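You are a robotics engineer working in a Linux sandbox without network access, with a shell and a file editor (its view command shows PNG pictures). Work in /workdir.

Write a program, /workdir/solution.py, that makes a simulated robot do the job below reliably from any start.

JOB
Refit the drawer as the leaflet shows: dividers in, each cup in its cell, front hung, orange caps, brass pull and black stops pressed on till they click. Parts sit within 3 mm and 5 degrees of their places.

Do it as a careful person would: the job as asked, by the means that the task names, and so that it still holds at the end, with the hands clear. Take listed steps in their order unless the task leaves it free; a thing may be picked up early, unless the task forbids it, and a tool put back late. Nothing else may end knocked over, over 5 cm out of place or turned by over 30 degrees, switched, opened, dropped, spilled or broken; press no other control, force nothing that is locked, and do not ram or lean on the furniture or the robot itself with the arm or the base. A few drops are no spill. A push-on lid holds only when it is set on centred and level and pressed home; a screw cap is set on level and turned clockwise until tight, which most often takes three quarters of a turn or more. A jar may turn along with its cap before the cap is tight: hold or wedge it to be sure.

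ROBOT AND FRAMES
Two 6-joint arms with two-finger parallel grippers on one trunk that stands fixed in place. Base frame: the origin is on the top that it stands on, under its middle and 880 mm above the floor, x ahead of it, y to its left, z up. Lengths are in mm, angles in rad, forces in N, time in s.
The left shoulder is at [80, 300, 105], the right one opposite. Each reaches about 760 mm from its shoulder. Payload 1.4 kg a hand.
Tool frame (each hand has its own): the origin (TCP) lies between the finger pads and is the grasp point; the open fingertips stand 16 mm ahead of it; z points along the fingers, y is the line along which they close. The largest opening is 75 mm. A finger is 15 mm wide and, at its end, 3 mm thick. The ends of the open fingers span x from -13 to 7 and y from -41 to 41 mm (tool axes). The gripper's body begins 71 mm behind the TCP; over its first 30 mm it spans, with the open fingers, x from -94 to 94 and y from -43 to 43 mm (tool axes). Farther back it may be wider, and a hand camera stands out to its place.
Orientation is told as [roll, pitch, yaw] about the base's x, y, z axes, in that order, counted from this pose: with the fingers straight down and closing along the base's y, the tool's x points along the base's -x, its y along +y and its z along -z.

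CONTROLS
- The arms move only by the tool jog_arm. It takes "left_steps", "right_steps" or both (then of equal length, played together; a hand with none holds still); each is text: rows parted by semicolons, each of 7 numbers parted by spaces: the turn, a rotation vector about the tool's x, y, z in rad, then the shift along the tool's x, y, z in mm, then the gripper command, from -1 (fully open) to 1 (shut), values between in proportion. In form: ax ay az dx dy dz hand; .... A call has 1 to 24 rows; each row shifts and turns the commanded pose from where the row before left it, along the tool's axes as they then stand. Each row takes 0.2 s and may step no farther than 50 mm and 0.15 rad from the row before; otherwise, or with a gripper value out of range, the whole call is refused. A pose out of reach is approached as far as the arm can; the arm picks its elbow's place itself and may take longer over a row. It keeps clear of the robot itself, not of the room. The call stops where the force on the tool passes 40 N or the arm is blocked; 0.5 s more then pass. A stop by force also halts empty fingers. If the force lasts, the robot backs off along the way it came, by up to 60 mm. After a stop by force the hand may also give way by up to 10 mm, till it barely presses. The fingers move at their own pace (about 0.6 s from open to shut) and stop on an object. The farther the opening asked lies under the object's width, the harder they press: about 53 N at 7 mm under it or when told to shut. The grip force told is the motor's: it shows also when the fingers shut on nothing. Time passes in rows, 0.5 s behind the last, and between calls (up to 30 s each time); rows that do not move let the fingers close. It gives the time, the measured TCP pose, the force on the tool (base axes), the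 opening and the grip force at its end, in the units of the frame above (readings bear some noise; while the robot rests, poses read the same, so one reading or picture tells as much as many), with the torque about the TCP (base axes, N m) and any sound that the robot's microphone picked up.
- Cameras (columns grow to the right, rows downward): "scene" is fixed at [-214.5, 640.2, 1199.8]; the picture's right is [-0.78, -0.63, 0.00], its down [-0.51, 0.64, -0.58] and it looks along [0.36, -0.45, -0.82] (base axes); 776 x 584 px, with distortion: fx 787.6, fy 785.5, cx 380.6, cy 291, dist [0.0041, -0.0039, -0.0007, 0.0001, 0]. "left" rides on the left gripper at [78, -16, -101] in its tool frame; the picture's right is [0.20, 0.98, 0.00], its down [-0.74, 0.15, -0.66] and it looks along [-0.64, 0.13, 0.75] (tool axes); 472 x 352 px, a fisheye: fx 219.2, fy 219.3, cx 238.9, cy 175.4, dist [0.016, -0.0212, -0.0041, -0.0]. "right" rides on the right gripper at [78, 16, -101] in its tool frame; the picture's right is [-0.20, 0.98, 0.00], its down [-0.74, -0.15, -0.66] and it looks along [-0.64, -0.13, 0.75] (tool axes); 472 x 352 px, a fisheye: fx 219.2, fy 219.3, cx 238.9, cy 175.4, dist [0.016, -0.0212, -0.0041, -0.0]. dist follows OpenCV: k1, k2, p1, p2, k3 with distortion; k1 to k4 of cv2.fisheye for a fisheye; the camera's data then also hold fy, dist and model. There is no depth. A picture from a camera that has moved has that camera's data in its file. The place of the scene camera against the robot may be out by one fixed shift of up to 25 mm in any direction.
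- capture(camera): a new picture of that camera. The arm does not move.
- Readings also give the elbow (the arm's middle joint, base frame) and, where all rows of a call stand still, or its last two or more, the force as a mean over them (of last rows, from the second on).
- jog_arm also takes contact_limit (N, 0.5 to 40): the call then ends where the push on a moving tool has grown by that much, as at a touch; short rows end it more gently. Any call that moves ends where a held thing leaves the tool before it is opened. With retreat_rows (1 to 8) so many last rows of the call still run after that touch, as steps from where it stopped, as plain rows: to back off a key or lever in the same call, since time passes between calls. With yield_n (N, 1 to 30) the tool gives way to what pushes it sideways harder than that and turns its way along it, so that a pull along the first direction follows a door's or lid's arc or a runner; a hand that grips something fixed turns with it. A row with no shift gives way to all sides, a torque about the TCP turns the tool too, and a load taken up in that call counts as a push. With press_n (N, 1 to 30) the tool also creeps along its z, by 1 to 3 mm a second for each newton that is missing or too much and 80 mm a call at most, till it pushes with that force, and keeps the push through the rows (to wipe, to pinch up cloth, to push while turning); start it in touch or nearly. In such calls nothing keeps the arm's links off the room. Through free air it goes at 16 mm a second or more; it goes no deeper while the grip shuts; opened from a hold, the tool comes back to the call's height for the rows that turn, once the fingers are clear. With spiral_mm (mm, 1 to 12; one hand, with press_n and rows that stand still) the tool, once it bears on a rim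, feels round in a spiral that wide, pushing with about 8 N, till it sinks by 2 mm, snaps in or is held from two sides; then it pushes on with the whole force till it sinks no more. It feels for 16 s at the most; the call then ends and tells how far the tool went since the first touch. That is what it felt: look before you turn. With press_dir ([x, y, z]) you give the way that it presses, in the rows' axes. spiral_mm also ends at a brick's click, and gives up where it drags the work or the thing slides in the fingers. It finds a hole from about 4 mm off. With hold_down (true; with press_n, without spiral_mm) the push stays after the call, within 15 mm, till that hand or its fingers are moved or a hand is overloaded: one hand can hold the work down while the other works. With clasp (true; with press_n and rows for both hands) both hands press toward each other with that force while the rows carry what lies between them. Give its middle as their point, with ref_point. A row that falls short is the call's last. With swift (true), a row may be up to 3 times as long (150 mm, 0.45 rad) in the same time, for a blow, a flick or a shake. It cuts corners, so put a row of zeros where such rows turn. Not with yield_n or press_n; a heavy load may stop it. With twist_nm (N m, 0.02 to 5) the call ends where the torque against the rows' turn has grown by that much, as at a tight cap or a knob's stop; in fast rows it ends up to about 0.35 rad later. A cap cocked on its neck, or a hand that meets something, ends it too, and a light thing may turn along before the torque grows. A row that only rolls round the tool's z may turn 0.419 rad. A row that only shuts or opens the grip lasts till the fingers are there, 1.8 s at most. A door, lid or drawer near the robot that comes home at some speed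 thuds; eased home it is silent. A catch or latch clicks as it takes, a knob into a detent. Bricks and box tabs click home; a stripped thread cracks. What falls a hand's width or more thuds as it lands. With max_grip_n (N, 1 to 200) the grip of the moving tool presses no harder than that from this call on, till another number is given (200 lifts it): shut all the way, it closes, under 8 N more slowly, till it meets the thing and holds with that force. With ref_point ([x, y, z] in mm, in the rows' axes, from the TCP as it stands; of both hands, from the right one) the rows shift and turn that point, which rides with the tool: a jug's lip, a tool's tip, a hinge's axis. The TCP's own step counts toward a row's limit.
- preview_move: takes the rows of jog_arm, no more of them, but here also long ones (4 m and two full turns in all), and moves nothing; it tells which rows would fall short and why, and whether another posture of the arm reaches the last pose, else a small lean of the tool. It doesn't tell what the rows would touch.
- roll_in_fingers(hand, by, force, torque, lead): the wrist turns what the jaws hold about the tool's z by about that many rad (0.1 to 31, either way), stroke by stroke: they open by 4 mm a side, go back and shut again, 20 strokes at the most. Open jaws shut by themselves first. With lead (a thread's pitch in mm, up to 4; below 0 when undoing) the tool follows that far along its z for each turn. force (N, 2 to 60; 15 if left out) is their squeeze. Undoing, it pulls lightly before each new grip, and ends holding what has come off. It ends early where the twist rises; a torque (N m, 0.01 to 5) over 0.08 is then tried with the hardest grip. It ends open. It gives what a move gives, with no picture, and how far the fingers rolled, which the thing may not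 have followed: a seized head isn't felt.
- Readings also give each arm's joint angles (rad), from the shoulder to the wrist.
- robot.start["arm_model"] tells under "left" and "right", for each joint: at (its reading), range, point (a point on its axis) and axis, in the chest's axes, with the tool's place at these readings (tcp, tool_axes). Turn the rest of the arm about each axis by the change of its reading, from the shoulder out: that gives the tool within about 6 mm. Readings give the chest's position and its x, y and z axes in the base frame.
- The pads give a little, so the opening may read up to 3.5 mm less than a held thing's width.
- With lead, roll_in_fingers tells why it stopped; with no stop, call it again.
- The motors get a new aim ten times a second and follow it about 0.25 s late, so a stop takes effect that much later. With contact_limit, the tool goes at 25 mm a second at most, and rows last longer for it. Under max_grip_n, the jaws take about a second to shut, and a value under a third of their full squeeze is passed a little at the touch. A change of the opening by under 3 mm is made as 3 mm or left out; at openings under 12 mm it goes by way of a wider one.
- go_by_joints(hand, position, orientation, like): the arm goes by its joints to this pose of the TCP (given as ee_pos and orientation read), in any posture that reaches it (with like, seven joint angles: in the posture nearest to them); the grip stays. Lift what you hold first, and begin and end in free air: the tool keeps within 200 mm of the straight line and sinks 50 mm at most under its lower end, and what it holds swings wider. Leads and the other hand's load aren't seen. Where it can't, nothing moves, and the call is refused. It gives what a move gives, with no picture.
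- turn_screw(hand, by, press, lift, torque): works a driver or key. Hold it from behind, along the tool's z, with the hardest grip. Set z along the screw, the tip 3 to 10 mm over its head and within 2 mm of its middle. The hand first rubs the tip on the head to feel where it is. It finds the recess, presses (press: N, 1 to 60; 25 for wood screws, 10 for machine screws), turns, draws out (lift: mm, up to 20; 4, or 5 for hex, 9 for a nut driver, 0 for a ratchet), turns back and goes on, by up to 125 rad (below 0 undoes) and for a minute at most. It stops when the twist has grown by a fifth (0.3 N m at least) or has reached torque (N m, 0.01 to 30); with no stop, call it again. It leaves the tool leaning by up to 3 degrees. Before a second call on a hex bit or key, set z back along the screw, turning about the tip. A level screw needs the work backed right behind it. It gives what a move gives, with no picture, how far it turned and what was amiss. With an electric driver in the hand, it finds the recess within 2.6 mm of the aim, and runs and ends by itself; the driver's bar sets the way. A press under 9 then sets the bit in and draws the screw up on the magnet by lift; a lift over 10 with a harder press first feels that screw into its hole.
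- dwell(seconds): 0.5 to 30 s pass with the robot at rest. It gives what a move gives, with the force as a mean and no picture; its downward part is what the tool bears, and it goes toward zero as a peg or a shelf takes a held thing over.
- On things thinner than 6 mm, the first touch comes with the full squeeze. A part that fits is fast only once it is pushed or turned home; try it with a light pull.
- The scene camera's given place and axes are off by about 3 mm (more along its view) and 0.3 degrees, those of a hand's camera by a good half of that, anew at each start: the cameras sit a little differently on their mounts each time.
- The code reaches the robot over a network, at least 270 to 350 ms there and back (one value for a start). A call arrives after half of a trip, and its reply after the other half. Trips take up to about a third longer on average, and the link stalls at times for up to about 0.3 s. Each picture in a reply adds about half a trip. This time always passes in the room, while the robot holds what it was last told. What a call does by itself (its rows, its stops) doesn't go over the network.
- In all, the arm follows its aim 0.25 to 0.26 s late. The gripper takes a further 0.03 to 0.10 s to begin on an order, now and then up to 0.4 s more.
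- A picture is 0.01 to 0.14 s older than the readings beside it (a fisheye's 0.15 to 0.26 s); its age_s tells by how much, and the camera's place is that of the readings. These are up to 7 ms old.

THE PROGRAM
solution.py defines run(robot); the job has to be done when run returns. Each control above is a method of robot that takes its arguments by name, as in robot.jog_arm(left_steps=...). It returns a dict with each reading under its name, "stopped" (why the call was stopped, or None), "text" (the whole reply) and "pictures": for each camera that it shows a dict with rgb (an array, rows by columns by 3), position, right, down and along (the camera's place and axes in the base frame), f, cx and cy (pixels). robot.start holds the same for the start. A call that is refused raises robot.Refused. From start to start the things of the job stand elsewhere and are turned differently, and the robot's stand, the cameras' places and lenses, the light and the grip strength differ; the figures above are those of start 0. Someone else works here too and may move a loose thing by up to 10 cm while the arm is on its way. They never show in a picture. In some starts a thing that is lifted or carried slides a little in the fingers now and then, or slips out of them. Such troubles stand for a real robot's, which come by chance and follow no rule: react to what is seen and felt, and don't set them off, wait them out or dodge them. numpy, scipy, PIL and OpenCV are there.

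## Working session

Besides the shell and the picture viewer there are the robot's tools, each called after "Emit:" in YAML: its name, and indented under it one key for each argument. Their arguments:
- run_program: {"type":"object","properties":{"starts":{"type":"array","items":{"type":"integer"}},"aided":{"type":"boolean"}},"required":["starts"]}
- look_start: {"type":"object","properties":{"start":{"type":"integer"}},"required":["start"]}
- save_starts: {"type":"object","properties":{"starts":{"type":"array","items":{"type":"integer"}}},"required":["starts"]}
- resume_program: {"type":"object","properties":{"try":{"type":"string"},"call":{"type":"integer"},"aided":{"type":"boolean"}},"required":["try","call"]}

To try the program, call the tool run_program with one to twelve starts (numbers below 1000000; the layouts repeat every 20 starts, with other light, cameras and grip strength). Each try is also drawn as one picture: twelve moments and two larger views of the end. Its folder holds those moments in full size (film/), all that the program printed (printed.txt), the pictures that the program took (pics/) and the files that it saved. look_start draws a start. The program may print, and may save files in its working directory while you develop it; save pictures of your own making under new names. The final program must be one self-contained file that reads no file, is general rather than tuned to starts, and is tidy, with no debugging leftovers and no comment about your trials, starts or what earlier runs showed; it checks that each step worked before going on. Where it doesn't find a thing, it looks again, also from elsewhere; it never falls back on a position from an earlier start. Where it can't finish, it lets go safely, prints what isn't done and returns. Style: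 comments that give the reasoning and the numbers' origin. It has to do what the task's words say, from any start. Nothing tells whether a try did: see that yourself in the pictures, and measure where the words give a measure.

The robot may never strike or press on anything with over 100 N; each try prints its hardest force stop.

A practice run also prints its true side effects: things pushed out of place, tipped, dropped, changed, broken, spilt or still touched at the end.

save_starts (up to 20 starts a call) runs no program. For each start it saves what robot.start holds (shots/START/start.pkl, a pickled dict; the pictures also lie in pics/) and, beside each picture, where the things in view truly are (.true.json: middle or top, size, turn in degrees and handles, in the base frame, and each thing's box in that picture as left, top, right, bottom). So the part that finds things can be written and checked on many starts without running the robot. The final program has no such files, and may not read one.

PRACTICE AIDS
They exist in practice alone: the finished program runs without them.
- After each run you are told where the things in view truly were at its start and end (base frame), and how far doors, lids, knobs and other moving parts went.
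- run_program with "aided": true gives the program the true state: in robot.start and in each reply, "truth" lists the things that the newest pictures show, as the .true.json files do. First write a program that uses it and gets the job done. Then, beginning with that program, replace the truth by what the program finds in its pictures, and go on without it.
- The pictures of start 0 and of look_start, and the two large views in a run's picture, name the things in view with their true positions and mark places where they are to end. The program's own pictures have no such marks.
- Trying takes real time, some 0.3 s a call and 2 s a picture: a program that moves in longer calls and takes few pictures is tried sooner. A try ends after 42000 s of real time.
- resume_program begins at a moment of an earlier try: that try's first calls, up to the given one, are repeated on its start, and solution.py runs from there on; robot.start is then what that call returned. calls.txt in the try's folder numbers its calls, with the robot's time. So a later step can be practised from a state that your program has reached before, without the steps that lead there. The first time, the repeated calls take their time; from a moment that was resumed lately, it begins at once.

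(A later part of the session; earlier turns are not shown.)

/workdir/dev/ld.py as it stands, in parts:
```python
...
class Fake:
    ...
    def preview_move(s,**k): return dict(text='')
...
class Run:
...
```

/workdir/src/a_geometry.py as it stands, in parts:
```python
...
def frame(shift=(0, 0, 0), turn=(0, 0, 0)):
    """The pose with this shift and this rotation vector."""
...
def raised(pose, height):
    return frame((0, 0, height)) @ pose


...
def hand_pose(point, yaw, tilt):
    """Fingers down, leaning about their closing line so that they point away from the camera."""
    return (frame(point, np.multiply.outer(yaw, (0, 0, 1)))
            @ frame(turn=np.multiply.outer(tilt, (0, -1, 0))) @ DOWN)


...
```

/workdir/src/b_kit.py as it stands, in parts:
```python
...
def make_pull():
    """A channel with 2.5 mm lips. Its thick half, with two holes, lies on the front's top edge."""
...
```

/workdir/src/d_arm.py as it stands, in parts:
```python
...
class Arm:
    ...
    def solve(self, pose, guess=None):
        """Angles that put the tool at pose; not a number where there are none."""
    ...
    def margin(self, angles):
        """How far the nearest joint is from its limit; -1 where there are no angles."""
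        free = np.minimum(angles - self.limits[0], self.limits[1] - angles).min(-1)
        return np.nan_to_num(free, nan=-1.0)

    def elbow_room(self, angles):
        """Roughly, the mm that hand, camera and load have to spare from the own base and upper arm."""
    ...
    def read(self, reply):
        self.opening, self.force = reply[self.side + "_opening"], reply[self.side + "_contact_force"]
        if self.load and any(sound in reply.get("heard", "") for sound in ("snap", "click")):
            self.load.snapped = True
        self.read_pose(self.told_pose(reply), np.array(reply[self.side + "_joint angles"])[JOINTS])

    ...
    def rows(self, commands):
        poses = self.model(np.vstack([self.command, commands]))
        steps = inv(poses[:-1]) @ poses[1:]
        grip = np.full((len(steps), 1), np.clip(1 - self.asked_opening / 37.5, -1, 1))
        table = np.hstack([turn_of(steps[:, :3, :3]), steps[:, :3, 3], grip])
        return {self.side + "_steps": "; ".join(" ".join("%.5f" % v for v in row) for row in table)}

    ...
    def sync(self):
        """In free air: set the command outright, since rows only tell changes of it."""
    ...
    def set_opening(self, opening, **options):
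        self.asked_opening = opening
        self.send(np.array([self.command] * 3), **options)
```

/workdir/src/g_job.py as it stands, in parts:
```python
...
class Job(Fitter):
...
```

```bash
cd /workdir && cat src/f_skills.py src/g_job.py
```

```text
# ---------------------------------------------------------------- handling

TIPS = 16               # mm that the fingertips stand ahead of the tool's origin
HARDEST_PUSH = 36       # N as read; at 40 the robot stops by itself
RELAY_COST = 4          # what a second grip counts, against the strains of a single one
WIDE, NARROW = 20, 9    # mm of opening beyond a part's width: to take it, and to let go of it


def held_doubt(arm, slide=2.0, turn=0.03):
    """A held part can slide and turn only in the plane of the pads; it turns about their middle."""
    hand, lever = arm.hand.pose, np.eye(6)
    lever[:3, 3:] = np.cross(np.eye(3), arm.load.pose[:3, 3] - carry(hand, np.array([[0, 0, 6.0]]))).T
    return lever @ spread_of((slide, 0.8, slide), (0.008, turn, 0.006), hand[:3, :3]) @ lever.T


def offset(part, pose):
    """How far the part's marks are from where pose would put them."""
    return carry(part.pose, part.marks) - carry(pose, part.marks)


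class Fitter(Bench):

    # -- choosing an arm and a grip

    def strains(self, arm, part, grips, low, high, extra):
        """For each pair of poses of a part and each grip: a cost of working between the two,
        which grows near a joint's limit and near things. It is endless where that can't be done."""
        poses, widths, _ = (np.array(column) for column in zip(*grips))
        tools = (np.stack([low, high])[:, :, None] @ poses).reshape(2, -1, 4, 4)
        angles, widths = arm.solve(tools), np.tile(widths, len(low))
        margin, other = arm.margin(angles).min(0), self.other(arm)
        solids = self.obstacles(arm, but=[part, part.holders, other.hand, other.forearm])
        costs = np.full(len(widths), np.inf)
        for width in set(widths):
            usable = np.flatnonzero((widths == width) & (margin > LIMIT_MARGIN))
            clear = room(carry(tools[0, usable], arm.shape(min(width + extra, 75)).skin), solids).min(-1)
            tight = np.maximum(10 - arm.elbow_room(angles[:, usable]).min(0), 0)
            # Far out, the arm is soft and its errors grow.
            far = np.maximum(norm(tools[0, usable, :2, 3] - arm.pedestal.pose[:2, 3], axis=1) - 400, 0)
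            cost = 0.02 / (margin[usable] - 0.05) + tight / 30 + far / 120 + 1.5 / np.maximum(clear, 0.3)
            costs[usable] = np.where(clear > 0.3, cost, np.inf)
        return costs.reshape(len(low), -1)

    def resting_places(self, part, count):
        """Random free poses for a part: on its side of the board, or on the table ahead of the drawer."""
        around = self.fixed + [one for one in self.parts if one.found and not one.placed and one is not part]
        solids, rests = solids_of(around + [self.front] * self.front.placed), []
        foot = np.array([(i, j, 0) for i in SIDES for j in SIDES]) * (6 + part.size / 11) - (0, 0, 1)
        for _ in range(int(part.size.max() / 12)):      # a long part fits in few places
            places = np.vstack([RNG.uniform((-147, 170, BOARD), (200, 430, BOARD), (2000, 3)),
                                RNG.uniform((-230, -120, 0), (-180, 120, 0), (150, 3))])
            places[:, 1] *= np.sign(part.pose[1, 3])
            poses = frame(places, RNG.uniform(-np.pi, np.pi, (len(places), 1)) * (0, 0, 1))
            # It needs ground well round its middle, and 13 mm to everything else.
            poses = poses[room(carry(poses, foot), self.fixed[1].solids()).max(1) < 0]
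            for points in (part.marks, part.skin[::3]):
                poses = poses[room(carry(poses, points) + (0, 0, 13), solids).min(1) > 12.9]
            rests += list(poses)
        return RNG.permutation(np.reshape(rests, (-1, 4, 4)))[:count]

    def choose_move(self, part, goal, direct):
        """The arm, grip, width and pose for a part's next move, and whether that pose is its goal.

        Where no single grip serves, or direct is false, the part is put down to be taken anew.
        """
        goals = goal @ frame(turn=np.outer(part.turns, (0, 0, 1)))

        def taking(arm, poses):
            tilts = np.abs([tilt for *_, tilt in part.grips])
            return tilts + self.strains(arm, part, part.grips, poses, raised(poses, part.lift), WIDE)

        def fitting(arm, grips):
            return self.strains(arm, part, grips, goals, goals @ part.entry[0], NARROW)

        takes = [(arm, [(inv(arm.in_hand), arm.width, 0)], 0) for arm in self.arms if arm.load is part]
        takes = takes or [(arm, part.grips, taking(arm, part.pose[None])) for arm in self.arms]
        options = [(cost, arm, grips[grip], goals[turn], True) for arm, grips, take in takes * direct
                   for (turn, grip), cost in np.ndenumerate(take + fitting(arm, grips))]
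        if not any(option[0] < RELAY_COST for option in options):
            rests = self.resting_places(part, 12000 // len(part.grips))
            onward = np.min([(taking(arm, rests) + fitting(arm, part.grips).min(0)).min(1)
                             for arm in self.arms], 0)
            # A long part is hard to swing round.
            onward += RELAY_COST + norm(gap(rests, goal)[:, 3:], axis=1) * part.size.max() / 2000
            for arm, grips, take in takes:
                costs = take + self.strains(arm, part, grips, rests, raised(rests, part.lift), WIDE)
                options += [(cost, arm, grips[grip], rests[rest], False)
                            for (rest, grip), cost in np.ndenumerate(costs + onward[:, None])]
        for cost, arm, (grip, width, _), pose, final in sorted(options, key=lambda option: option[0])[:20]:
            above = raised(part.pose, part.lift)
            stations = [above, part.pose, above] * (not arm.load)
            stations += [pose @ part.entry[0] if final else raised(pose, part.lift), pose]
            if np.isfinite(cost) and arm.can_follow(arm.solve(np.array(stations) @ grip)):
                return arm, grip, width, pose, final
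        raise Setback("no grip on the %s can be reached" % part.name)

    # -- taking and letting go

    def pick(self, arm, part, grip, width):
        """Grip the part and lift it clear of its neighbours."""
        above = part.size[2] - grip[2, 3] + TIPS + 6    # from here the tips clear its top by 6 mm
        arm.set_opening(min(width + WIDE, 75), max_grip_n=200)
        self.go(arm, arm.solve(raised(part.pose @ grip, above + 14)))
        part.known = False
        for _ in range(3):
            expected = part.pose
            arm.approach([raised(expected @ grip, above)])
            part.found = self.search(part, [self.look(arm)], resting_doubt(part, 4)) > PART_SEEN
            if not part.found:
                raise Setback("the %s is not where it was" % part.name)
            if np.abs(offset(part, expected)).max() < 6:
                break
        tool = part.pose @ grip
        arm.approach([raised(tool, above), tool], speed=24)
        arm.relax()
        arm.set_opening(0, max_grip_n=part.squeeze)
        if not width - 4.5 < arm.opening < width + 2:
            part.found = False
            raise Setback("the fingers missed the %s" % part.name)
        # The pads have centred and squared it; only an offset in their plane is left.
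        away = gap(np.eye(4), inv(tool) @ arm.tool()) * (1, 0, 1, 0, 1, 0)
        arm.load, arm.in_hand, arm.width = part, inv(grip @ frame(away[:3], away[3:])), width
        arm.lift(part.lift)

    def release(self, arm):
        """Let go without pressing, and lift the fingertips clear of the part."""
        part, arm.load = arm.load, None
        arm.relax()
        arm.set_opening(min(arm.width + NARROW, 75), max_grip_n=200)
        arm.lift(part.lift)

    def set_down(self, arm, pose):
        """Stand the held part on a free place."""
        part = arm.load
        self.go(arm, arm.solve(raised(pose, part.lift) @ inv(arm.in_hand)))
        arm.slide(raised(pose, 20) @ inv(arm.in_hand), 60)
        self.track(arm, [self.look(arm)])
        arm.approach([raised(pose, h) @ inv(arm.in_hand) for h in (8, -5)], free=False)
        self.release(arm)
        part.pose = upright(*part.pose[:2, 3], pose[2, 3], np.arctan2(part.pose[1, 0], part.pose[0, 0]))
        part.found = self.search(part, [self.look(arm)], resting_doubt(part, 4), 8) > PART_SEEN

    # -- fitting

    def track(self, arm, views):
        """Measure how the held part lies in the hand; search farther if it may have slid."""
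        part = arm.load
        if arm.opening < arm.width - 4.5:
            raise Setback("the %s has left the fingers" % part.name)
        fit = self.measure(part, views, held_doubt(arm))
        for slide, turn, tries in ((4, 0.06, 8), (8, 0.25, 30)):
            before = part.pose
            if fit < PART_SURE:
                better = self.search(part, views, held_doubt(arm, slide, turn), tries)
                if better > fit + 0.03:
                    fit = better
                else:
                    self.put(part, before)

    def align(self, arm, pose):
        """Hold the part at pose, and learn from there how it lies in the hand."""
        for _ in range(4):
            arm.approach([pose @ inv(arm.in_hand)])
            self.track(arm, [self.look(arm), self.look(self.other(arm))])
            if np.abs(offset(arm.load, pose) * (1, 1, 0.5)).max() < 1.6:
                return

    def stir(self, arm, pose, radius):
        """Press lightly and move the held part round pose, first toward its lower side.

        Its friction keeps it some 4 mm behind the command.
        """
        part = arm.load
        downhill = np.arctan2(part.pose[1, 2], part.pose[0, 2])
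        shares = np.linspace(0, 1, 25)
        radii = np.r_[radius * 0.8, radius * (0.5 + shares / 2), 0]
        turns = downhill + np.r_[0, shares * 4 * np.pi, 0]
        poses = frame(np.stack([radii * np.cos(turns), radii * np.sin(turns), 0 * radii], 1)) @ pose
        arm.follow(arm.reach(poses @ inv(arm.in_hand)), SLOW, push=2.0, free=False)

    def lower(self, arm, goal):
        """Take the held part in along its entry and on down. Gives False where it is held up."""
        part = arm.load

        def height():
            return offset(part, goal)[:, 2].max()

        arm.approach(goal @ part.entry[1:] @ inv(arm.in_hand), free=False)
        before = part.gate
        while height() > 2.5:
            if height() > before - 3:
                self.stir(arm, raised(goal, max(height() - 3, 0)), 7)
                if height() > max(before - 3, 2.5):
                    return False
            if part.push_fit:
                break
            before = height()
            arm.slide(raised(goal, max(before - 14, 0)) @ inv(arm.in_hand), SLOW, push=1.5, free=False)
        return True

    def press(self, arm, goal):
        """Push the held part down, harder and harder until it snaps home. Gives whether it did."""
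        part, angles = arm.load, arm.reach([goal @ inv(arm.in_hand)])
        for force in range(6, 62, 4):
            if part.snapped or arm.force[2] > HARDEST_PUSH:
                break
            arm.follow(angles, 5, push=force, free=False)
        return part.snapped

    def insert(self, arm, goal):
        """Bring the held part to its goal, while the other hand's camera watches."""
        part, helper = arm.load, self.other(arm)
        self.go(arm, arm.solve(goal @ part.entry[0] @ inv(arm.in_hand)))
        view = self.look(arm)
        self.track(arm, [view])
        helper.set_opening(0)
        works = np.array([goal @ part.entry[1], goal, raised(goal, part.lift)]) @ inv(arm.in_hand)
        self.view_of(helper, part, held_doubt(arm), [view], works)
        for attempt in range(4):
            # What failed once is not repeated exactly.
            aim = frame(RNG.normal(size=3) * (0.6, 0.6, 0) * (attempt > 1)) @ goal
            self.align(arm, aim @ part.entry[1])
            if self.lower(arm, aim) and (not part.push_fit or self.press(arm, goal)):
                return self.release(arm)
            arm.relax()
            arm.lift(max(part.entry[1, 2, 3] - offset(part, goal)[:, 2].mean(), 0) + 3)
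        raise Setback("the %s does not go in" % part.name)

    def check(self, part, goal):
        """Tell by both cameras whether a part that was let go sits in its place."""
        goals = goal @ frame(turn=np.outer(part.turns, (0, 0, 1)))
        goal, doubt = goals[norm(gap(goals, part.pose)[:, 3:], axis=1).argmin()], spread_of([2] * 3, [0.02] * 3)
        views = [self.look(arm) for arm in self.arms]
        for arm in (None, *self.arms):
            if arm:
                views.append(self.view_of(arm, part, doubt, views))
            fit = self.search(part, views, doubt, 4)
            part.found, errors = fit > PART_SEEN, np.abs(offset(part, goal)).max(0)
            # Grooves, cells and studs let it come all the way down only in its place.
            if part.snapped or (part.found and errors[2] < 2.5 and errors.max() < 4):
                part.pose = goal
                part.found = part.known = part.placed = True
                return

    def recover(self):
        """After a setback: tell what the hands still hold, and bring them up into free air."""
        for arm in self.arms:
            if arm.load and arm.load.snapped:
                self.release(arm)
            if arm.load and arm.opening < arm.width - 4.5:
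                arm.load.found, arm.load = False, None
            if not arm.load and arm.asked_opening == 0 and arm.opening > 1:
                arm.set_opening(min(arm.opening + NARROW, 75), max_grip_n=200)
            if arm.hand.pose[2, 3] < 130:
                arm.lift(135 - arm.hand.pose[2, 3])

    def advance(self, part, goal):
        """Bring a part one station nearer to its goal."""
        held = any(arm.load for arm in self.arms)
        if not held and part.found and norm(part.pose[:3, 3] - goal[:3, 3]) < 10:
            self.check(part, goal)
            if part.placed:
                return
        for arm in self.arms:
            if not arm.load:
                self.go(arm, arm.home)
        if not part.found:
            self.find(part)
        # A grip that has failed twice is given up.
        part.goes = part.goes + 1 if held else 0
        arm, grip, width, pose, final = self.choose_move(part, goal, part.goes < 2)
        if not held:
            self.pick(arm, part, grip, width)
        (self.insert if final else self.set_down)(arm, pose)

    def install(self, kind, goal):
        part = max((part for part in self.parts if part.name == kind and not part.placed),
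                   key=lambda part: part.found)
        for _ in range(10):
            try:
                self.advance(part, goal)
            except Setback as setback:
                self.note(setback)
                self.recover()
            if part.placed:
                return
        raise Setback("the %s is not in its place" % kind)

    def note(self, setback):
        print("Trying again, since %s." % setback)

# ---------------------------------------------------------------- the job

CUP_COLOURS = ("red", "blue", "yellow", "white")
FRONT_PLACE = upright(-121, 0, RIM - BRACKET_UNDERSIDE)
CAP_SEAT = FRONT_PLACE[2, 3] + BRACKET_TOP


class Job(Fitter):

    def __init__(self, robot):
        self.front = make_front()
        parts = [self.front]
        parts += [make_divider("long divider", 306, SHORT_GROOVES, 36) for _ in LONG_GROOVES]
        parts += [make_divider("short divider", 206, LONG_GROOVES, 0) for _ in SHORT_GROOVES]
        parts += [make_cup(colour) for colour in CUP_COLOURS] + [make_pull()]
        parts += [make_plug("orange cap", "orange", 16, 16, 2, FRONT_STUD_TOP - CAP_SEAT) for _ in FRONT_STUDS]
        parts += [make_plug("black stop", "black", 18, 14, 0.6, BACK_STUD_TOP - RIM) for _ in BACK_STUDS]
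        super().__init__(robot, parts)
        self.plan = dict(blue=(68.5, 0), red=(0, 60), yellow=(0, -60), white=(-68.5, 0))

    def survey(self):
        views = []
        for arm in self.arms:
            arm.sync()
            arm.set_opening(0)
            arm.slide(raised(arm.tool(), 20), 60)
            arm.follow([arm.solve(hand_pose((0, 190 * arm.sign, 165), -1.4 * arm.sign, 0.1))], FAST)
            views.append(self.look(arm))
            self.go(arm, arm.solve(hand_pose((-20, 70 * arm.sign, 150), -0.3 * arm.sign, 0.15)))
            views.append(self.look(arm))
            arm.home = arm.solve(hand_pose((0, 300 * arm.sign, 160), 0, 0.1))
            spots = np.mgrid[-140:210:25, 190:441:25, 50:51].reshape(3, -1).T * (1., arm.sign, 1)
            for _ in range(5):
                views.append(self.scout(arm, spots, views))
            self.go(arm, arm.home)
        for kind in dict.fromkeys(part.name for part in self.parts):
            self.detect([part for part in self.parts if part.name == kind], views)
        for part in self.parts:
            if part.found:
                part.holders.pose = part.pose
                self.fixed.append(part.holders)

    def find(self, part):
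        """Look for a part round where it last was, then over all of that side of the board."""
        arm, views = self.left if part.pose[1, 3] > 0 else self.right, []
        spots = np.mgrid[-140:210:25, 190:441:25, 50:51].reshape(3, -1).T * (1., arm.sign, 1)
        for radius in (130, 1000):
            near = spots[norm(spots - part.pose[:3, 3], axis=1) < radius]
            for _ in range(3 * bool(len(near))):
                views.append(self.scout(arm, near, views))
            self.detect([part], views)
            if part.found:
                return
        raise Setback("the %s cannot be found" % part.name)

    def steps(self):
        yield self.survey
        for x in LONG_GROOVES:
            yield lambda: self.install("long divider", upright(x, 0, FLOOR, np.pi / 2))
        for y in SHORT_GROOVES:
            yield lambda: self.install("short divider", upright(0, y, FLOOR))
        for colour, (x, y) in self.plan.items():
            yield lambda: self.install(colour + " cup", upright(x, y, FLOOR))
        yield lambda: self.install("front", FRONT_PLACE)
        for x, y in FRONT_STUDS:
            yield lambda: self.install("orange cap", upright(x, y, CAP_SEAT))
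        yield lambda: self.install("brass pull", self.front.pose @ frame((-PULL_HOLES, 0, 85 - PULL_SEAT)))
        for x, y in BACK_STUDS:
            yield lambda: self.install("black stop", upright(x, y, RIM))


def run(robot):
    job = Job(robot)
    for step in job.steps():
        step()
```

```bash
cd /workdir && cat mk.py dev/wrap.py dev/ed.py; ls; ls dev
```

```text
# mk.py final | mk.py dev STEPS [resume_run step] [-v] [-xFILE]
import sys,glob,pickle,zlib,base64
a=[x for x in sys.argv[1:] if not x.startswith('-')]
src=''.join(open(f).read() for f in sorted(glob.glob('src/*.py')))
if a[0]=='dev':
    res=''
    if len(a)>2:
        st=pickle.load(open(glob.glob('runs/%s*/log.pkl'%a[2])[0],'rb'))['states'][int(a[3])]; print('resume at call',pickle.loads(st)['n']); res=base64.b64encode(zlib.compress(st)).decode()
    src+=open('dev/wrap.py').read()+'\nSTEPS=%s\nVERBOSE=%s\nRESUME=%r\n'%(a[1],'-v' in sys.argv,res)
    for x in sys.argv:
        if x.startswith('-x'): src+=open(x[2:]).read()
compile(src,'s','exec'); open('solution.py','w').write(src)


# ======================================================== development only
import pickle, time, traceback, functools, base64, zlib
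np.set_printoptions(precision=2, suppress=True, linewidth=200)
LOG = []; DEV = dict(n=0, clock=0.0, job=None, depth=0)
OUT = open('out.txt', 'w')
def say(*a): print('[%d %.0fs]' % (DEV['n'], DEV['clock']) + ' ' * DEV['depth'], *a, file=OUT, flush=True)
class Spy:
    def __init__(s, robot): s.r = robot; s.start = robot.start; s.Refused = robot.Refused
    def __getattr__(s, name):
        f = getattr(s.r, name)
        def g(**kw):
            DEV['n'] += 1
            try: r = f(**kw)
            except s.r.Refused as e: say('REFUSED', name, e); raise
            DEV['clock'] = r.get('clock', DEV['clock'])
            extra = [l for l in r['text'].split('\n') if not l.startswith(('clock', 'left_', 'right_', 'chest', 'left joints', 'right joints', 'truth', 'every row'))]
            if name != 'capture' and (extra or r.get('stopped')): say('  <%s>' % name, r.get('stopped'), ' | '.join(extra)[:400])
            if name == 'capture':
                DEV['pic'] = r['pictures'][kw['camera']]; DEV['truth'] = r.get('truth')
            LOG.append(dict(k=name, n=DEV['n'], kw={k: v for k, v in kw.items() if 'steps' not in k}, side=[k for k in kw if 'steps' in k], r={k: v for k, v in r.items() if k not in ('pictures', 'text')}))
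            return r
        return g
def snapshot(job):
    return dict(parts=[(p.pose.copy(), p.known, p.found, p.placed) for p in job.parts], hands=[(a.hand.pose.copy(), a.hand_opening) for a in (job.left, job.right)], nfixed=len(job.fixed))
def hook(cls, name, after=None, before=None):
    if not hasattr(cls, name): return
    f = getattr(cls, name)
    @functools.wraps(f)
    def g(self, *a, **k):
        pre = before(self, *a, **k) if before else None
        DEV['depth'] += 1
        try: out = f(self, *a, **k)
        finally: DEV['depth'] -= 1
        if after: after(self, out, pre, *a, **k)
        return out
    setattr(cls, name, g)
MM = np.array([1, 1, 1, 1e3, 1e3, 1e3])
def showp(T): return '%s %s' % (np.round(T[:3, 3] + (297, 0, 0), 1), np.round(np.degrees(Rotation.from_matrix(T[:3, :3]).as_euler('xyz')), 1))
def a_locate(s, out, pre, *a): DEV.setdefault('fits', []).append(round(float(out[0]), 2)); DEV['info'] = out[2]
def a_look(s, view, pre, arm):
    say('look', arm.side[0], DEV['fits'][:3], len(DEV['fits']), 'innov', gap(pre, view.pose) * MM); DEV['fits'] = []
    view.n = DEV['n']
    LOG.append(dict(k='look', n=DEV['n'], side=arm.side, pose=view.pose.copy(), info=DEV['info'], located=view.located, angles=arm.angles, motors=arm.motors, command=arm.command, state=arm.state.copy(), load=arm.load and arm.load.name, world=snapshot(s),
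                    pic={k: v for k, v in DEV['pic'].items() if k != 'rgb'}, png=cv2.imencode('.jpg', DEV['pic']['rgb'], [1, 97, cv2.IMWRITE_JPEG_SAMPLING_FACTOR, cv2.IMWRITE_JPEG_SAMPLING_FACTOR_444])[1]))
def a_measure(s, fit, pre, part, views, spread, word='measure'):
    if DEV.get('quiet'): return
    say(word, part.name, len(views), 'fit %.2f' % fit, 'moved', gap(pre, part.pose) * MM, 'at', showp(part.pose))
    LOG.append(dict(k='measure', n=DEV['n'], part=s.parts.index(part), before=pre, after=part.pose.copy(), spread=spread, views=[v.n for v in views], fit=fit, world=snapshot(s)))
def a_follow(s, out, pre, path, speed, settle=3, push=0, free=True):
    LOG.append(dict(k='follow', n=DEV['n'], side=s.side, q0=pre[0], c0=pre[1], aim=np.array(path[-1]), q1=s.angles, m1=s.motors, c1=s.command, speed=speed, settle=settle, free=free, load=s.load and s.load.name))
    if VERBOSE or not free: say('follow', s.side[0], 'push %g' % np.max(push), 'err', np.round((s.angles - path[-1]) * 1e3).astype(int), 'xyz', np.round(gap(s.tool(path[-1]), s.tool()) * MM, 1), 'z %.1f' % (s.load or s.hand).pose[2, 3], 'Fz %.0f' % s.force[2])
hook(Bench, 'locate', a_locate); hook(Bench, 'look', a_look, lambda s, arm: arm.camera())
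hook(Bench, 'measure', a_measure, lambda s, part, *a: part.pose.copy())
hook(Arm, 'follow', a_follow, lambda s, *a, **k: (s.angles, s.command))
hook(Arm, 'set_opening', lambda s, o, p, w, **k: say('opening', s.side[0], w, '->', s.opening))
hook(Bench, 'route', lambda s, o, p, arm, goal: say('route', arm.side[0], 'to', showp(arm.tool(goal) @ DOWN), 'ok' if o is not None else 'NONE'))
hook(Fitter, 'choose_move', lambda s, o, p, part, *a: say('grip', o[0].side, part.name, 'pick', showp(part.pose @ o[1] @ DOWN), 'w', o[2], 'place', showp(o[3] @ o[1] @ DOWN), 'final' if o[4] else 'RELAY'))
hook(Bench, 'detect', lambda s, o, p, tw, v: say('DETECT', tw[0].name, *[showp(t.pose) if t.found else None for t in tw]), lambda s, *a: DEV.update(quiet=True))
hook(Bench, 'detect', lambda *a: DEV.update(quiet=False))
def b_search(s, part, *a, **k): q = DEV.get('quiet'); DEV['quiet'] = True; return q, part.pose.copy()
def a_search(s, fit, pre, part, views, spread, *a):
    DEV['quiet'] = pre[0]; a_measure(s, fit, pre[1], part, views, spread, 'search')
hook(Bench, 'search', a_search, b_search)
hook(Job, 'find', None, lambda s, p: say('FIND', p.name))
hook(Fitter, 'note', None, lambda s, e: say('SETBACK', e))
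hook(Fitter, 'lower', lambda s, o, p, arm, goal, *a, **k: say('SINK', o, 'offset', offset(arm.load, goal).mean(0), offset(arm.load, goal)[:, 2]))
hook(Fitter, 'check', lambda s, o, p, part, goal: say('CHECK', 'yes' if part.placed else 'NOT'))
for _n in ('insert', 'pick', 'align', 'release', 'stir', 'press', 'find', 'set_down'): hook(Fitter, _n, None, (lambda n: lambda s, *a, **k: say(n.upper(), *[x.name for x in a if isinstance(x, Part)]))(_n))
ARM_KEYS = ('state', 'spread', 'motors', 'play', 'leads', 'lead_spread', 'tie', 'ties', 'command', 'synced', 'asked_opening', 'seen_at', 'home', 'mount', 'rest', 'points', 'axes', 'screws', 'rest_tool', 'limits')
def save_state(job): return dict(arms=[{k: getattr(a, k) for k in ARM_KEYS} for a in (job.left, job.right)], parts=[(p.pose, p.known, p.found, p.placed, p.holders.pose if p.holders in job.fixed else None) for p in job.parts], plan=getattr(job, 'plan', None), n=DEV['n'])
def load_state(job, st):
    for a, d in zip((job.left, job.right), st['arms']):
        a.__dict__.update(d); a.hand_opening = None; a.read(job.left.robot.start)
    for p, d in zip(job.parts, st['parts']):
        p.pose, p.known, p.found, p.placed, h = d
        if h is not None: p.holders.pose = h; job.fixed.append(p.holders)
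    job.plan = st['plan']
    DEV['n'] = st['n']
def run(robot):
    t0 = time.time(); states = {}
    try:
        job = DEV['job'] = Job(Spy(robot)); LOG.append(dict(k='start', n=0, r=robot.start))
        if RESUME: load_state(job, pickle.loads(zlib.decompress(base64.b64decode(RESUME))))
        for i, step in enumerate(job.steps()):
            if i not in STEPS: continue
            states[i] = pickle.dumps(save_state(job)); say('=== STEP', i, 'real %.0f' % (time.time() - t0)); step()
            states[i + 1] = pickle.dumps(save_state(job))
    except Exception:
        say(traceback.format_exc()); print('step', i, traceback.format_exc().strip().split('\n')[-1][:200])
    say('END real %.0f' % (time.time() - t0))
    pickle.dump(dict(log=LOG, states=states), open('log.pkl', 'wb'))
def sub(p,old,new,n=1):
    s=open(p).read(); assert s.count(old)>=1,(p,old); open(p,'w').write(s.replace(old,new) if n==0 else s.replace(old,new,n))
def between(p,a,b,new):
    s=open(p).read(); i=s.index(a); j=s.index(b,i) if b else len(s); open(p,'w').write(s[:i]+new+s[j:])
A,B,C,D,E_,F,G,W='src/a_geometry.py','src/b_kit.py','src/c_vision.py','src/d_arm.py','src/e_bench.py','src/f_skills.py','src/g_job.py','dev/wrap.py'
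dev
layouts.txt
mk.py
pics
runs
shots
solution.py
src
src_bak1
src_bak2
start0
v
V.pkl
base.py
brief.py
cam.py
det.py
dry.py
ed.py
exp1.py
exp2.py
exp3.py
exp4.py
exp5.py
exp6.py
exp7.py
exp8.py
feat.py
fl.py
fl2.py
forces.py
harness.py
inhand.py
kinfit.py
ld.py
leaf.py
lg.sh
lowers.py
mdl.py
mont.py
offl.py
pfit.py
poses15.pkl
pv.py
reloc.py
replay.py
rv_016.pkl
show.py
t.py
trk.py
tv_016.pkl
tv_017.pkl
wrap.py
```

```bash
cd /workdir && cat dev/ld.py dev/show.py dev/det.py dev/dry.py dev/lg.sh dev/leaf.py | head -150; ls runs | tail -12; ls runs/020_start53*
```

```text
# load sources + a run's log for offline work
import sys,pickle,time,glob
exec(''.join(open(f).read() for f in sorted(glob.glob('/workdir/src/*.py'))))
np.set_printoptions(precision=2,suppress=True,linewidth=190)
class Fake:
    class Refused(Exception): pass
    def preview_move(s,**k): return dict(text='')
def showp(T): return '%s %s' % (np.round(T[:3, 3] + (297, 0, 0), 1), np.round(np.degrees(Rotation.from_matrix(T[:3, :3]).as_euler('xyz')), 1))
MM=np.array([1,1,1,1e3,1e3,1e3])
class Run:
    def __init__(s,name):
        s.dir=glob.glob('/workdir/runs/%s*'%name)[0]; d=pickle.load(open(s.dir+'/log.pkl','rb')); s.log=d['log']; s.states=d['states']
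        s.robot=Fake(); s.robot.start=s.log[0]['r']; s.job=Job(s.robot); s.looks={e['n']:e for e in s.log if e['k']=='look'}
        if s.states:
            for a,d in zip((s.job.left,s.job.right),pickle.loads(s.states[min(s.states)])['arms']): a.__dict__.update(d)
    def world(s,w):
        for p,d in zip(s.job.parts,w['parts']):
            if len(d)==4: p.pose,p.known,p.found,p.placed=d[0].copy(),*d[1:]
        for a,(pose,o) in zip((s.job.left,s.job.right),w['hands']):
            a.opening=o; a.load=None; a.update_bodies(); a.hand.pose=pose.copy()
    def at(s,n):
        for e in s.looks.values():
            if e['n']<=n:
                a=getattr(s.job,e['side']); a.state=e['state']; a.angles=e['angles']; a.motors=e['motors']; a.command=e['command']; last=e
        s.world(last['world'])
    def view(s,n):
        e=s.looks[n]; a=getattr(s.job,e['side']); rgb=cv2.imdecode(e['png'],1)
        o=e['world']['hands'][e['side']=='right'][1]
        v=View(a.lens,e['pose'].copy(),a.lens.mask(make_hand(o),a.mount),rgb); v.arm=a; v.rgb=rgb; v.n=n; v.located=e['located']; return v
    def overlay(s,view,things,sc=2,dots=True,label=''):
        im=cv2.resize(view.rgb,None,fx=sc,fy=sc,interpolation=cv2.INTER_CUBIC)
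        if dots:
          for th in things:
            for e in view.visible_edges([th],s.job.obstacles(view.arm)):
              for t in (.25,.75):
                u=(view.pixels(e[0]*t+e[1]*(1-t))+.5)*sc-.5; cv2.circle(im,tuple(np.round(u*16).astype(int)),10,(0,255,0) if isinstance(th,Part) else (0,255,255),-1,cv2.LINE_AA,4)
        im=np.ascontiguousarray(im[::-1,::-1]); return im
def sheet(ims,cols,f='v/a.png',labels=None):
    ims=[np.ascontiguousarray(i) for i in ims]
    for i,l in zip(ims,labels or []): cv2.putText(i,str(l),(4,14),0,.5,(255,255,0),1)
    while len(ims)%cols: ims.append(ims[0]*0)
    cv2.imwrite('/workdir/'+f,np.vstack([np.hstack(ims[i:i+cols]) for i in range(0,len(ims),cols)])[...,::-1])
def crop(r,n,P,half=45,size=400,things=(),gain=1.3):
    """virtual pinhole view toward P (base frame), up = z"""
    v=r.view(n); P=np.array(P,float)-(297,0,0); eye=v.pose[:3,3]; w=(P-eye)/norm(P-eye); up=np.array([0,0,1.]) if abs(w[2])<.95 else np.array([1.,0,0])
    rt=np.cross(w,up); rt/=norm(rt); dn=np.cross(w,rt); g=(np.arange(size)-size/2+.5)/size*2*half
    pts=P+g[None,:,None]*rt+g[:,None,None]*dn; px=v.pixels(pts).astype(np.float32)
    im=cv2.remap(v.rgb,px,None,cv2.INTER_CUBIC); im=(255*np.clip(im/255.*gain,0,1)**.8).astype(np.uint8)
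    def to(Q):
        d=Q-eye; d=d/(d@w)[...,None]*norm(P-eye); return (np.stack([d@rt,d@dn],-1)/half/2*size+size/2-.5)
    for th in things:
        for e in v.visible_edges([th],th.solids()):
            for t in (.15,.5,.85): cv2.circle(im,tuple(np.round(to(e[0]*t+e[1]*(1-t))*16).astype(int)),12,(0,255,255),-1,cv2.LINE_AA,4)
    return im
def view_list(r):
    import re
    return [(int(m[1]),np.array(m[2].split(),float)+(0 if 1 else 0),m[3]) for m in re.finditer(r'\[(\d+) \d+s\] VIEW \[(.*?)\] (.*)',open(r.dir+'/printed.txt').read())]
def truth(dirname, which='start'):
    import json,re
    n=int(dirname.split('start')[-1])%20; out={}
    for f in glob.glob('/workdir/shots/%d/pics/*scene.true.json'%n):
        d=json.load(open(f))
        for t in (d if isinstance(d,list) else d.get('things',d)): out[t['name'],tuple(t['centre'])]=t
    T=[]
    for (name,c),t in out.items():
        nm={'sage drawer front panel':'front','brass edge pull':'brass pull','locking cap':'orange cap','rubber stop':'black stop'}.get(name,name.replace(' insert',''))
        if not any(w in nm for w in ('front','pull','cap','stop','divider',' cup')): continue
        yaw=np.radians(t['yaw']+(0 if 'divider' in nm else 90)); c=np.array(c)
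        if nm=='front': c=c+(0,-17.5,0)
        T.append((nm,upright(c[0]-297,c[1],t['foot_top_z'][0],yaw)))
    return T
# python3 dev/show.py RUN n1 n2 ... : the looks with the model after the measure that used them
exec(open('/workdir/dev/ld.py').read())
r=Run(sys.argv[1]); ims=[]; ns=[int(a) for a in sys.argv[2:] if a[0]!='-']
for n in ns:
    ms=[e for e in r.log if e['k']=='measure' and n in e['views']]
    r.world((ms[-1] if ms else r.looks[n])['world']); v=r.view(n)
    if '-c' in sys.argv:
        p=r.job.parts[ms[-1]['part']]; P=carry(p.pose,p.size[None]*(0,0,.5))[0]+(297,0,0); h=max(22,min(p.size.max()*.85,120))
        ims+=[crop(r,n,P,h,300),crop(r,n,P,h,300,[p])]
    else: ims.append(r.overlay(v,([r.job.parts[ms[-1]['part']]] if ms else [])+(r.job.fixed[:1] if '-d' in sys.argv else []),sc=1.35))
sheet(ims,4 if '-c' in sys.argv else 2,labels=np.repeat(ns,2) if '-c' in sys.argv else ns) if False else sheet(ims,4 if '-c' in sys.argv else 2,labels=list(np.repeat(ns,2)) if '-c' in sys.argv else ns)
exec(open('/workdir/dev/ld.py').read())
for name in sys.argv[1:]:
    r=Run(name); job=r.job; views=[r.view(n) for n in list(r.looks)[:14]]; T=truth(r.dir); t=time.time()
    for a in job.arms: a.hand.pose=frame((0,0,5000)); a.forearm.pose=frame((0,0,5000))
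    names=list(dict.fromkeys(p.name for p in job.parts)); line=''; F=[]; f=job.search
    job.search=lambda *a,**k: (F.append(f(*a,**k)),F[-1])[1]
    for nm in names:
        F.clear(); tw=[p for p in job.parts if p.name==nm]; job.detect(tw,views); ts=[P for n,P in T if n==nm]
        def err(P,part=tw[0]):
            es=[gap(Q@upright(0,0,0,tn),P)*[1,1,1,57,57,57] for Q in ts for tn in part.turns]; e=min(es,key=lambda e:norm(e[:3])+abs(e[5])/3); return e[[0,1,2,5]]
        es=[err(p.pose) if p.found else None for p in tw]
        worst=max(norm(e[:3])+(abs(e[3])>90)*500 if e is not None else 999 for e in es)
        line+=' | %s %.1f %.2f'%(nm.split()[0][:3],worst,min(F,default=0))
        if worst>5: print('   ',nm,es)
    print(name,'%.0fs'%(time.time()-t),line,flush=True)
# dry planning run without physics: choose moves and routes
exec(open('/workdir/dev/ld.py').read())
r=Run(sys.argv[1]); job=r.job; r.at(10**6); left=list(job.parts)
for nm,P in truth(r.dir):
    p=next((p for p in left if p.name==nm),None)
    if p: left.remove(p); p.pose=P; p.found=p.known=True; p.placed=False; p.holders.pose=P; job.fixed.append(p.holders)
for a in job.arms: a.home=a.solve(hand_pose((0, 300 * a.sign, 160), 0, 0.1)); a.angles=a.command=a.home; a.update_bodies()
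def put(a,q): a.angles=a.command=q; a.update_bodies()
def install(kind,goal):
    part = next(part for part in job.parts if part.name == kind and not part.placed)
    while not part.placed:
        t=time.time(); arm,grip,width,pose,final=job.choose_move(part,goal,True); t1=time.time()-t
        line='%s %s pick %s place %s %s'%(arm.side[0],kind,showp(part.pose@grip@DOWN),showp(pose@grip@DOWN),'' if final else 'RELAY')
        arm.opening=width; put(arm,arm.solve(raised(part.pose,part.lift)@grip)); arm.load=part; arm.in_hand=inv(grip); arm.update_bodies()
        q=arm.solve((pose@part.entry[0] if final else raised(pose,part.lift))@grip); ok=[job.route(arm,q) is not None for _ in range(3)]; put(arm,q)
        print(line,ok,'%.0fs %.0fs'%(t1,time.time()-t),flush=True)
        arm.load=None; put(arm,arm.home); part.pose=pose; part.placed=final
def quick(kind,goal):
    part = next(part for part in job.parts if part.name == kind and not part.placed); part.pose=goal; part.placed=True
job.install=install
for i,s in enumerate(job.steps()):
    if i>int(sys.argv[2]): s()
    elif i:
        job.install=quick; s(); job.install=install
#!/bin/bash
# lg.sh RUN from to [extra grep -v]
awk -v a=$2 -v b=$3 '{n=substr($1,2)+0} n>=a&&n<=b&&substr($1,1,1)=="["' runs/$1*/out.txt | grep -v " look \|ALIGN\|RELEASE\|PICK\|INSERT${4:+\\|$4}" | sed -E 's/^\[([0-9]+) [0-9]+s\] +/\1 /; s/ +/ /g; s/\[ /[/g; s/ \]/]/g; s/(\.[0-9])[0-9]([] ])/\1\2/g; s/right hand out of reach, approached as far as the arm can://' | cut -c1-${W:-170}
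from cam import *
c0=load('shots/0/pics/000_scene.png'); c1=load('shots/1/pics/000_scene.png')
TL=tri([(c0,(153,167)),(c1,(451,51))]); TR=tri([(c0,(337,34)),(c1,(607,193))]); print(TL,TR)
print(c0.hit((402,177),-211,1), c1.hit((378,194),205,1))
BR=c0.hit((402,177),-211,1)
T=(TL+TR)/2; B=BR.copy(); B[1]=0; T[1]=0
d=(B-T); L=np.linalg.norm(d); d/=L; print(L,d)
ims=[]
for s in range(20):
    c=load(f'shots/{s}/pics/000_scene.png')
    ims.append(c.warp(T+[0,-40,0]+d*(L-110),[0,-.5,0],d*.5,300,230))
save('v/a.png',np.vstack([np.hstack(ims[i:i+5]) for i in range(0,20,5)]))
save('v/b.png',load('shots/16/pics/000_scene.png').warp(T+[0,195,0]-d*10,[0,-.3,0],d*.3,1300,1000))
018_start42
018_start43
019_start44
019_start45
019_start46
019_start47
020_start48
020_start49
020_start50
020_start51
020_start52
020_start53
calls.txt
film
film.png
log.pkl
out.txt
pics
printed.txt
solution.py
```

View /workdir/start0/pics/000_scene.png

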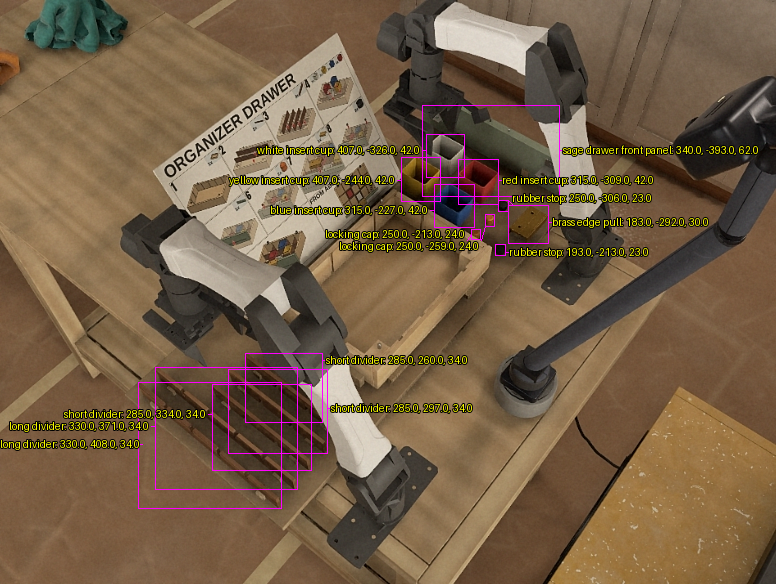

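```bash
cd /workdir && cp -r src src_bak3 && cat > dev/exp9.py <<'E'

def run(robot):
    job = Job(robot); arm = job.right; arm.sync(); arm.state[0] = -297; arm.set_opening(60)
    part = make_pull(); out = open('out.txt', 'w')
    def ok(x, y, yaw, tilt, lean=0):
        tool = frame((x - 297, y, 30), (0, -lean, 0)) @ hand_pose((0, 0, 0), yaw, tilt) @ frame((0, 0, -9))
        q = arm.solve(np.array([raised(tool, 100), raised(tool, 30), tool]))
        if arm.margin(q).min() < 0.02: return 'L'
        t = robot.preview_move(**arm.rows(q))['text']
        return t if 'fall short' in t else None
    for yaw in (np.pi / 2, -np.pi / 2):
        for tilt in (-0.7, -0.5, -0.3, 0, 0.3, 0.5, 0.7):
            line = 'yaw %4.0f tilt %4.1f:' % (np.degrees(yaw), tilt)
            for y in (-317, -292, -267):
                lo, hi, why = 120, 248, ''
                if ok(hi, y, yaw, tilt): line += '   none'; continue
                for _ in range(5):
                    mid = (lo + hi) / 2; w = ok(mid, y, yaw, tilt)
                    if w: lo, why = mid, w
                    else: hi = mid
                line += '  %4.0f%s' % (hi, 'L' if why == 'L' else ' ')
            print(line, file=out, flush=True)
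    print(ok(150, -292, np.pi / 2, 0), file=out)
    for yaw in (0, np.pi / 4, -np.pi / 4, np.pi):
        print(yaw, [ok(x, -292, yaw, 0) is None for x in range(150, 240, 10)], file=out)
    for lean in (0.1, 0.2, -0.1):
      for yaw in (np.pi / 2, -np.pi / 2):
        print('lean', lean, yaw, [ok(x, -292, yaw, 0, lean) is None for x in range(150, 240, 10)], file=out)
    out.flush()
E
python3 mk.py dev 'range(0)' -xdev/exp9.py; grep -h "grip .*pull" runs/020_start53/out.txt runs/020_start49/out.txt | head -3; grep -h "DETECT brass" runs/020*/out.txt | head -3
```

```text
[582 1214s] grip right brass pull pick [ 182.8 -293.6   39.4] [-0.4 -8.3 90.2] w 40.4 place [169.2  -1.3 120.9] [ 0.  -8.6 90. ] final
[753 1533s] grip right brass pull pick [ 182.5 -293.7   39.9] [ 0.1 -8.4 90. ] w 40.4 place [169.2  -1.3 120.9] [ 0.  -8.6 90. ] final
[765 1556s] SETBACK no grip on the brass pull can be reached
[50 86s]  DETECT brass pull [ 182.6 -291.1   22.2] [ 0.1 -0.1 -0.3]
[50 86s]  DETECT brass pull [ 182.4 -292.4   23. ] [-0.2  0.1  0. ]
[50 86s]  DETECT brass pull [ 182.8 -292.1   22.3] [-0.3  0.1  0.1]
```

Emit:
run_program:
  starts: [0]

```text
start 0: the program ran to its end; ended at 49 s after 126 calls; force stops 0; side effects: none; picture: runs/021_start0/film.png
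truly, at the start (base frame, mm): long divider middle [330.0, 408.0, 34.0], turned 0.0 degrees; long divider middle [330.0, 371.0, 34.0], turned 0.0 degrees; short divider middle [285.0, 334.0, 34.0], turned 0.0 degrees; short divider middle [285.0, 297.0, 34.0], turned 0.0 degrees; short divider middle [285.0, 260.0, 34.0], turned 0.0 degrees; short divider middle [285.0, 223.0, 34.0], turned 0.0 degrees; sage drawer front panel middle [340.0, -393.0, 62.0], turned 0.0 degrees; red insert cup middle [315.0, -309.0, 42.0], turned -90.0 degrees; blue insert cup middle [315.0, -227.0, 42.0], turned -90.0 degrees; yellow insert cup middle [407.0, -244.0, 42.0], turned -90.0 degrees; white insert cup middle [407.0, -326.0, 42.0], turned -90.0 degrees; brass edge pull middle [183.0, -292.0, 30.0], turned -90.0 degrees; locking cap middle [250.0, -213.0, 24.0], turned -90.0 degrees; rubber stop middle [250.0, -306.0, 23.0], turned -90.0 degrees; locking cap middle [250.0, -259.0, 24.0], turned -90.0 degrees; rubber stop middle [193.0, -213.0, 23.0], turned -90.0 degrees
truly, at the end (base frame, mm): long divider middle [330.0, 408.0, 34.0], turned 0.0 degrees; long divider middle [330.0, 371.0, 34.0], turned 0.0 degrees; short divider middle [285.0, 334.0, 34.0], turned 0.0 degrees; short divider middle [285.0, 297.0, 34.0], turned 0.0 degrees; short divider middle [285.0, 260.0, 34.0], turned 0.0 degrees; short divider middle [285.0, 223.0, 34.0], turned 0.0 degrees; sage drawer front panel middle [340.0, -393.0, 62.0], turned 0.0 degrees; red insert cup middle [315.0, -309.0, 42.0], turned -90.0 degrees; blue insert cup middle [315.0, -227.0, 42.0], turned -90.0 degrees; yellow insert cup middle [407.0, -244.0, 42.0], turned -90.0 degrees; white insert cup middle [407.0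, -326.0, 42.0], turned -90.0 degrees; brass edge pull middle [183.0, -292.0, 30.0], turned -90.0 degrees; locking cap middle [250.0, -213.0, 24.0], turned -90.0 degrees; rubber stop middle [250.0, -306.0, 23.0], turned -90.0 degrees; locking cap middle [250.0, -259.0, 24.0], turned -90.0 degrees; rubber stop middle [193.0, -213.0, 23.0], turned -90.0 degrees
```

```bash
cd /workdir && cat runs/021_start0/out.txt | cut -c1-400
```

```text
yaw   90 tilt -0.7:   244L   none   none
yaw   90 tilt -0.5:   216L   232L   none
yaw   90 tilt -0.3:   200L   204L   208L
yaw   90 tilt  0.0:   192L   184L   180 
yaw   90 tilt  0.3:   none   none   188 
yaw   90 tilt  0.5:   none   none   none
yaw   90 tilt  0.7:   none   none   none
yaw  -90 tilt -0.7:   none   none   228L
yaw  -90 tilt -0.5:   240L   220L   208L
yaw  -90 tilt -0.3:   204L   204L   196L
yaw  -90 tilt  0.0:   184    192L   196L
yaw  -90 tilt  0.3:   200L   none   none
yaw  -90 tilt  0.5:   none   none   none
yaw  -90 tilt  0.7:   none   none   none
L
0 [False, False, False, False, False, False, False, True, True]
0.7853981633974483 [False, False, False, False, True, True, True, True, True]
-0.7853981633974483 [False, False, True, True, True, True, True, True, True]
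3.141592653589793 [False, False, False, False, False, False, False, False, False]
lean 0.1 1.5707963267948966 [False, False, False, False, True, True, True, True, True]
lean 0.1 -1.5707963267948966 [False, False, False, False, False, True, True, True, True]
lean 0.2 1.5707963267948966 [False, False, False, False, False, True, True, True, True]
lean 0.2 -1.5707963267948966 [False, False, False, False, False, False, True, True, True]
lean -0.1 1.5707963267948966 [False, False, False, False, False, False, False, True, True]
lean -0.1 -1.5707963267948966 [False, False, False, False, False, False, False, False, True]
```

```bash
cd /workdir && cat > dev/t.py <<'E'
exec(open('/workdir/dev/ld.py').read())
r=Run('020_start53'); arm=r.job.right; arm.state[:]=0; arm.state[0]=-297
print(arm.limits)
for yaw in (90,-90):
  for tilt in (-.15,0,.15):
    for y in (-317,-292,-267):
      for z in (30,70):
        q=arm.solve(frame((183-297,y,z))@hand_pose((0,0,0),np.radians(yaw),tilt)@frame((0,0,-9)))
        print(yaw,tilt,y,z,q,'%.2f'%arm.margin(q),'%.0f'%arm.elbow_room(q)) if z==30 else print('       margin up %.2f'%arm.margin(q))
E
python3 dev/t.py | paste - - | cut -c1-150; grep -h "short" runs/020_start49/out.txt | grep -v divider | head -3 | cut -c1-400
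```

```text
[[-2.58 -1.54  0.03 -1.54  0.03 -2.06]	 [ 3.02  2.06  3.05  1.54  3.11  2.06]]
90 -0.15 -317 30 [ 0.41 -0.49  2.57  1.12  1.71 -1.16] 0.41 -5	       margin up 0.24
90 -0.15 -292 30 [ 0.56 -0.43  2.54  1.11  1.7  -1.  ] 0.43 -3	       margin up 0.24
90 -0.15 -267 30 [ 0.7  -0.35  2.5   1.09  1.69 -0.87] 0.44 3	       margin up 0.26
90 0 -317 30 [ 0.22 -0.57  2.57  1.14  1.57 -1.35] 0.40 -4	       margin up 0.23
90 0 -292 30 [ 0.4  -0.53  2.55  1.12  1.57 -1.17] 0.42 -5	       margin up 0.25
90 0 -267 30 [ 0.56 -0.47  2.53  1.09  1.57 -1.01] 0.45 -1	       margin up 0.27
90 0.15 -317 30 [ 0.   -0.59  2.56  1.17  1.42  4.72] -2.66 -2	       margin up -2.66
90 0.15 -292 30 [ 0.2  -0.58  2.56  1.13  1.42 -1.36] 0.40 -6	       margin up 0.23
90 0.15 -267 30 [ 0.39 -0.56  2.55  1.09  1.43 -1.18] 0.44 -5	       margin up 0.27
-90 -0.15 -317 30 [-0.61 -0.4   2.53  1.1   1.45  0.95] 0.43 -1	       margin up 0.25
-90 -0.15 -292 30 [-0.46 -0.47  2.56  1.12  1.44  1.1 ] 0.42 -5	       margin up 0.24
-90 -0.15 -267 30 [-0.29 -0.53  2.59  1.12  1.43  1.28] 0.41 -4	       margin up 0.23
-90 0 -317 30 [-0.46 -0.51  2.55  1.11  1.57  1.11] 0.43 -4	       margin up 0.26
-90 0 -292 30 [-0.28 -0.56  2.57  1.13  1.57  1.29] 0.41 -5	       margin up 0.23
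-90 0 -267 30 [-0.09 -0.58  2.58  1.14  1.57  1.48] 0.39 -1	       margin up 0.22
-90 0.15 -317 30 [-0.27 -0.58  2.56  1.12  1.72  1.3 ] 0.42 -6	       margin up 0.25
-90 0.15 -292 30 [-0.07 -0.59  2.56  1.16  1.72  1.5 ] 0.38 -4	       margin up 0.21
-90 0.15 -267 30 [ 0.13 -0.57  2.56  1.18  1.72 -4.58] -2.52 3	       margin up -2.52
[653 1313s]     <preview_move> None left hand would fall short: row 9, 10, 11, 12, 13, 14, 15, 16, 17, 18, 19, 20, 21, 22 (row 9: the arm would meet the other arm; short by 5.0 mm and 0.035 rad; another posture of the arm reaches the last pose)
[654 1313s]     <preview_move> None left hand would fall short: row 7, 8, 9, 10, 11, 12, 13, 14, 15, 16, 17, 18, 19, 20, 21, 22 (row 7: the arm would meet the other arm; short by 33.0 mm and 0.14 rad; another posture of the arm reaches the last pose)
[655 1313s]     <preview_move> None left hand would fall short: row 10, 11, 12, 13, 14, 15, 16, 17, 18, 19, 20, 21, 22 (row 10: the arm would meet the other arm; short by 13.0 mm and 0.087 rad; another posture of the arm reaches the last pose)
```

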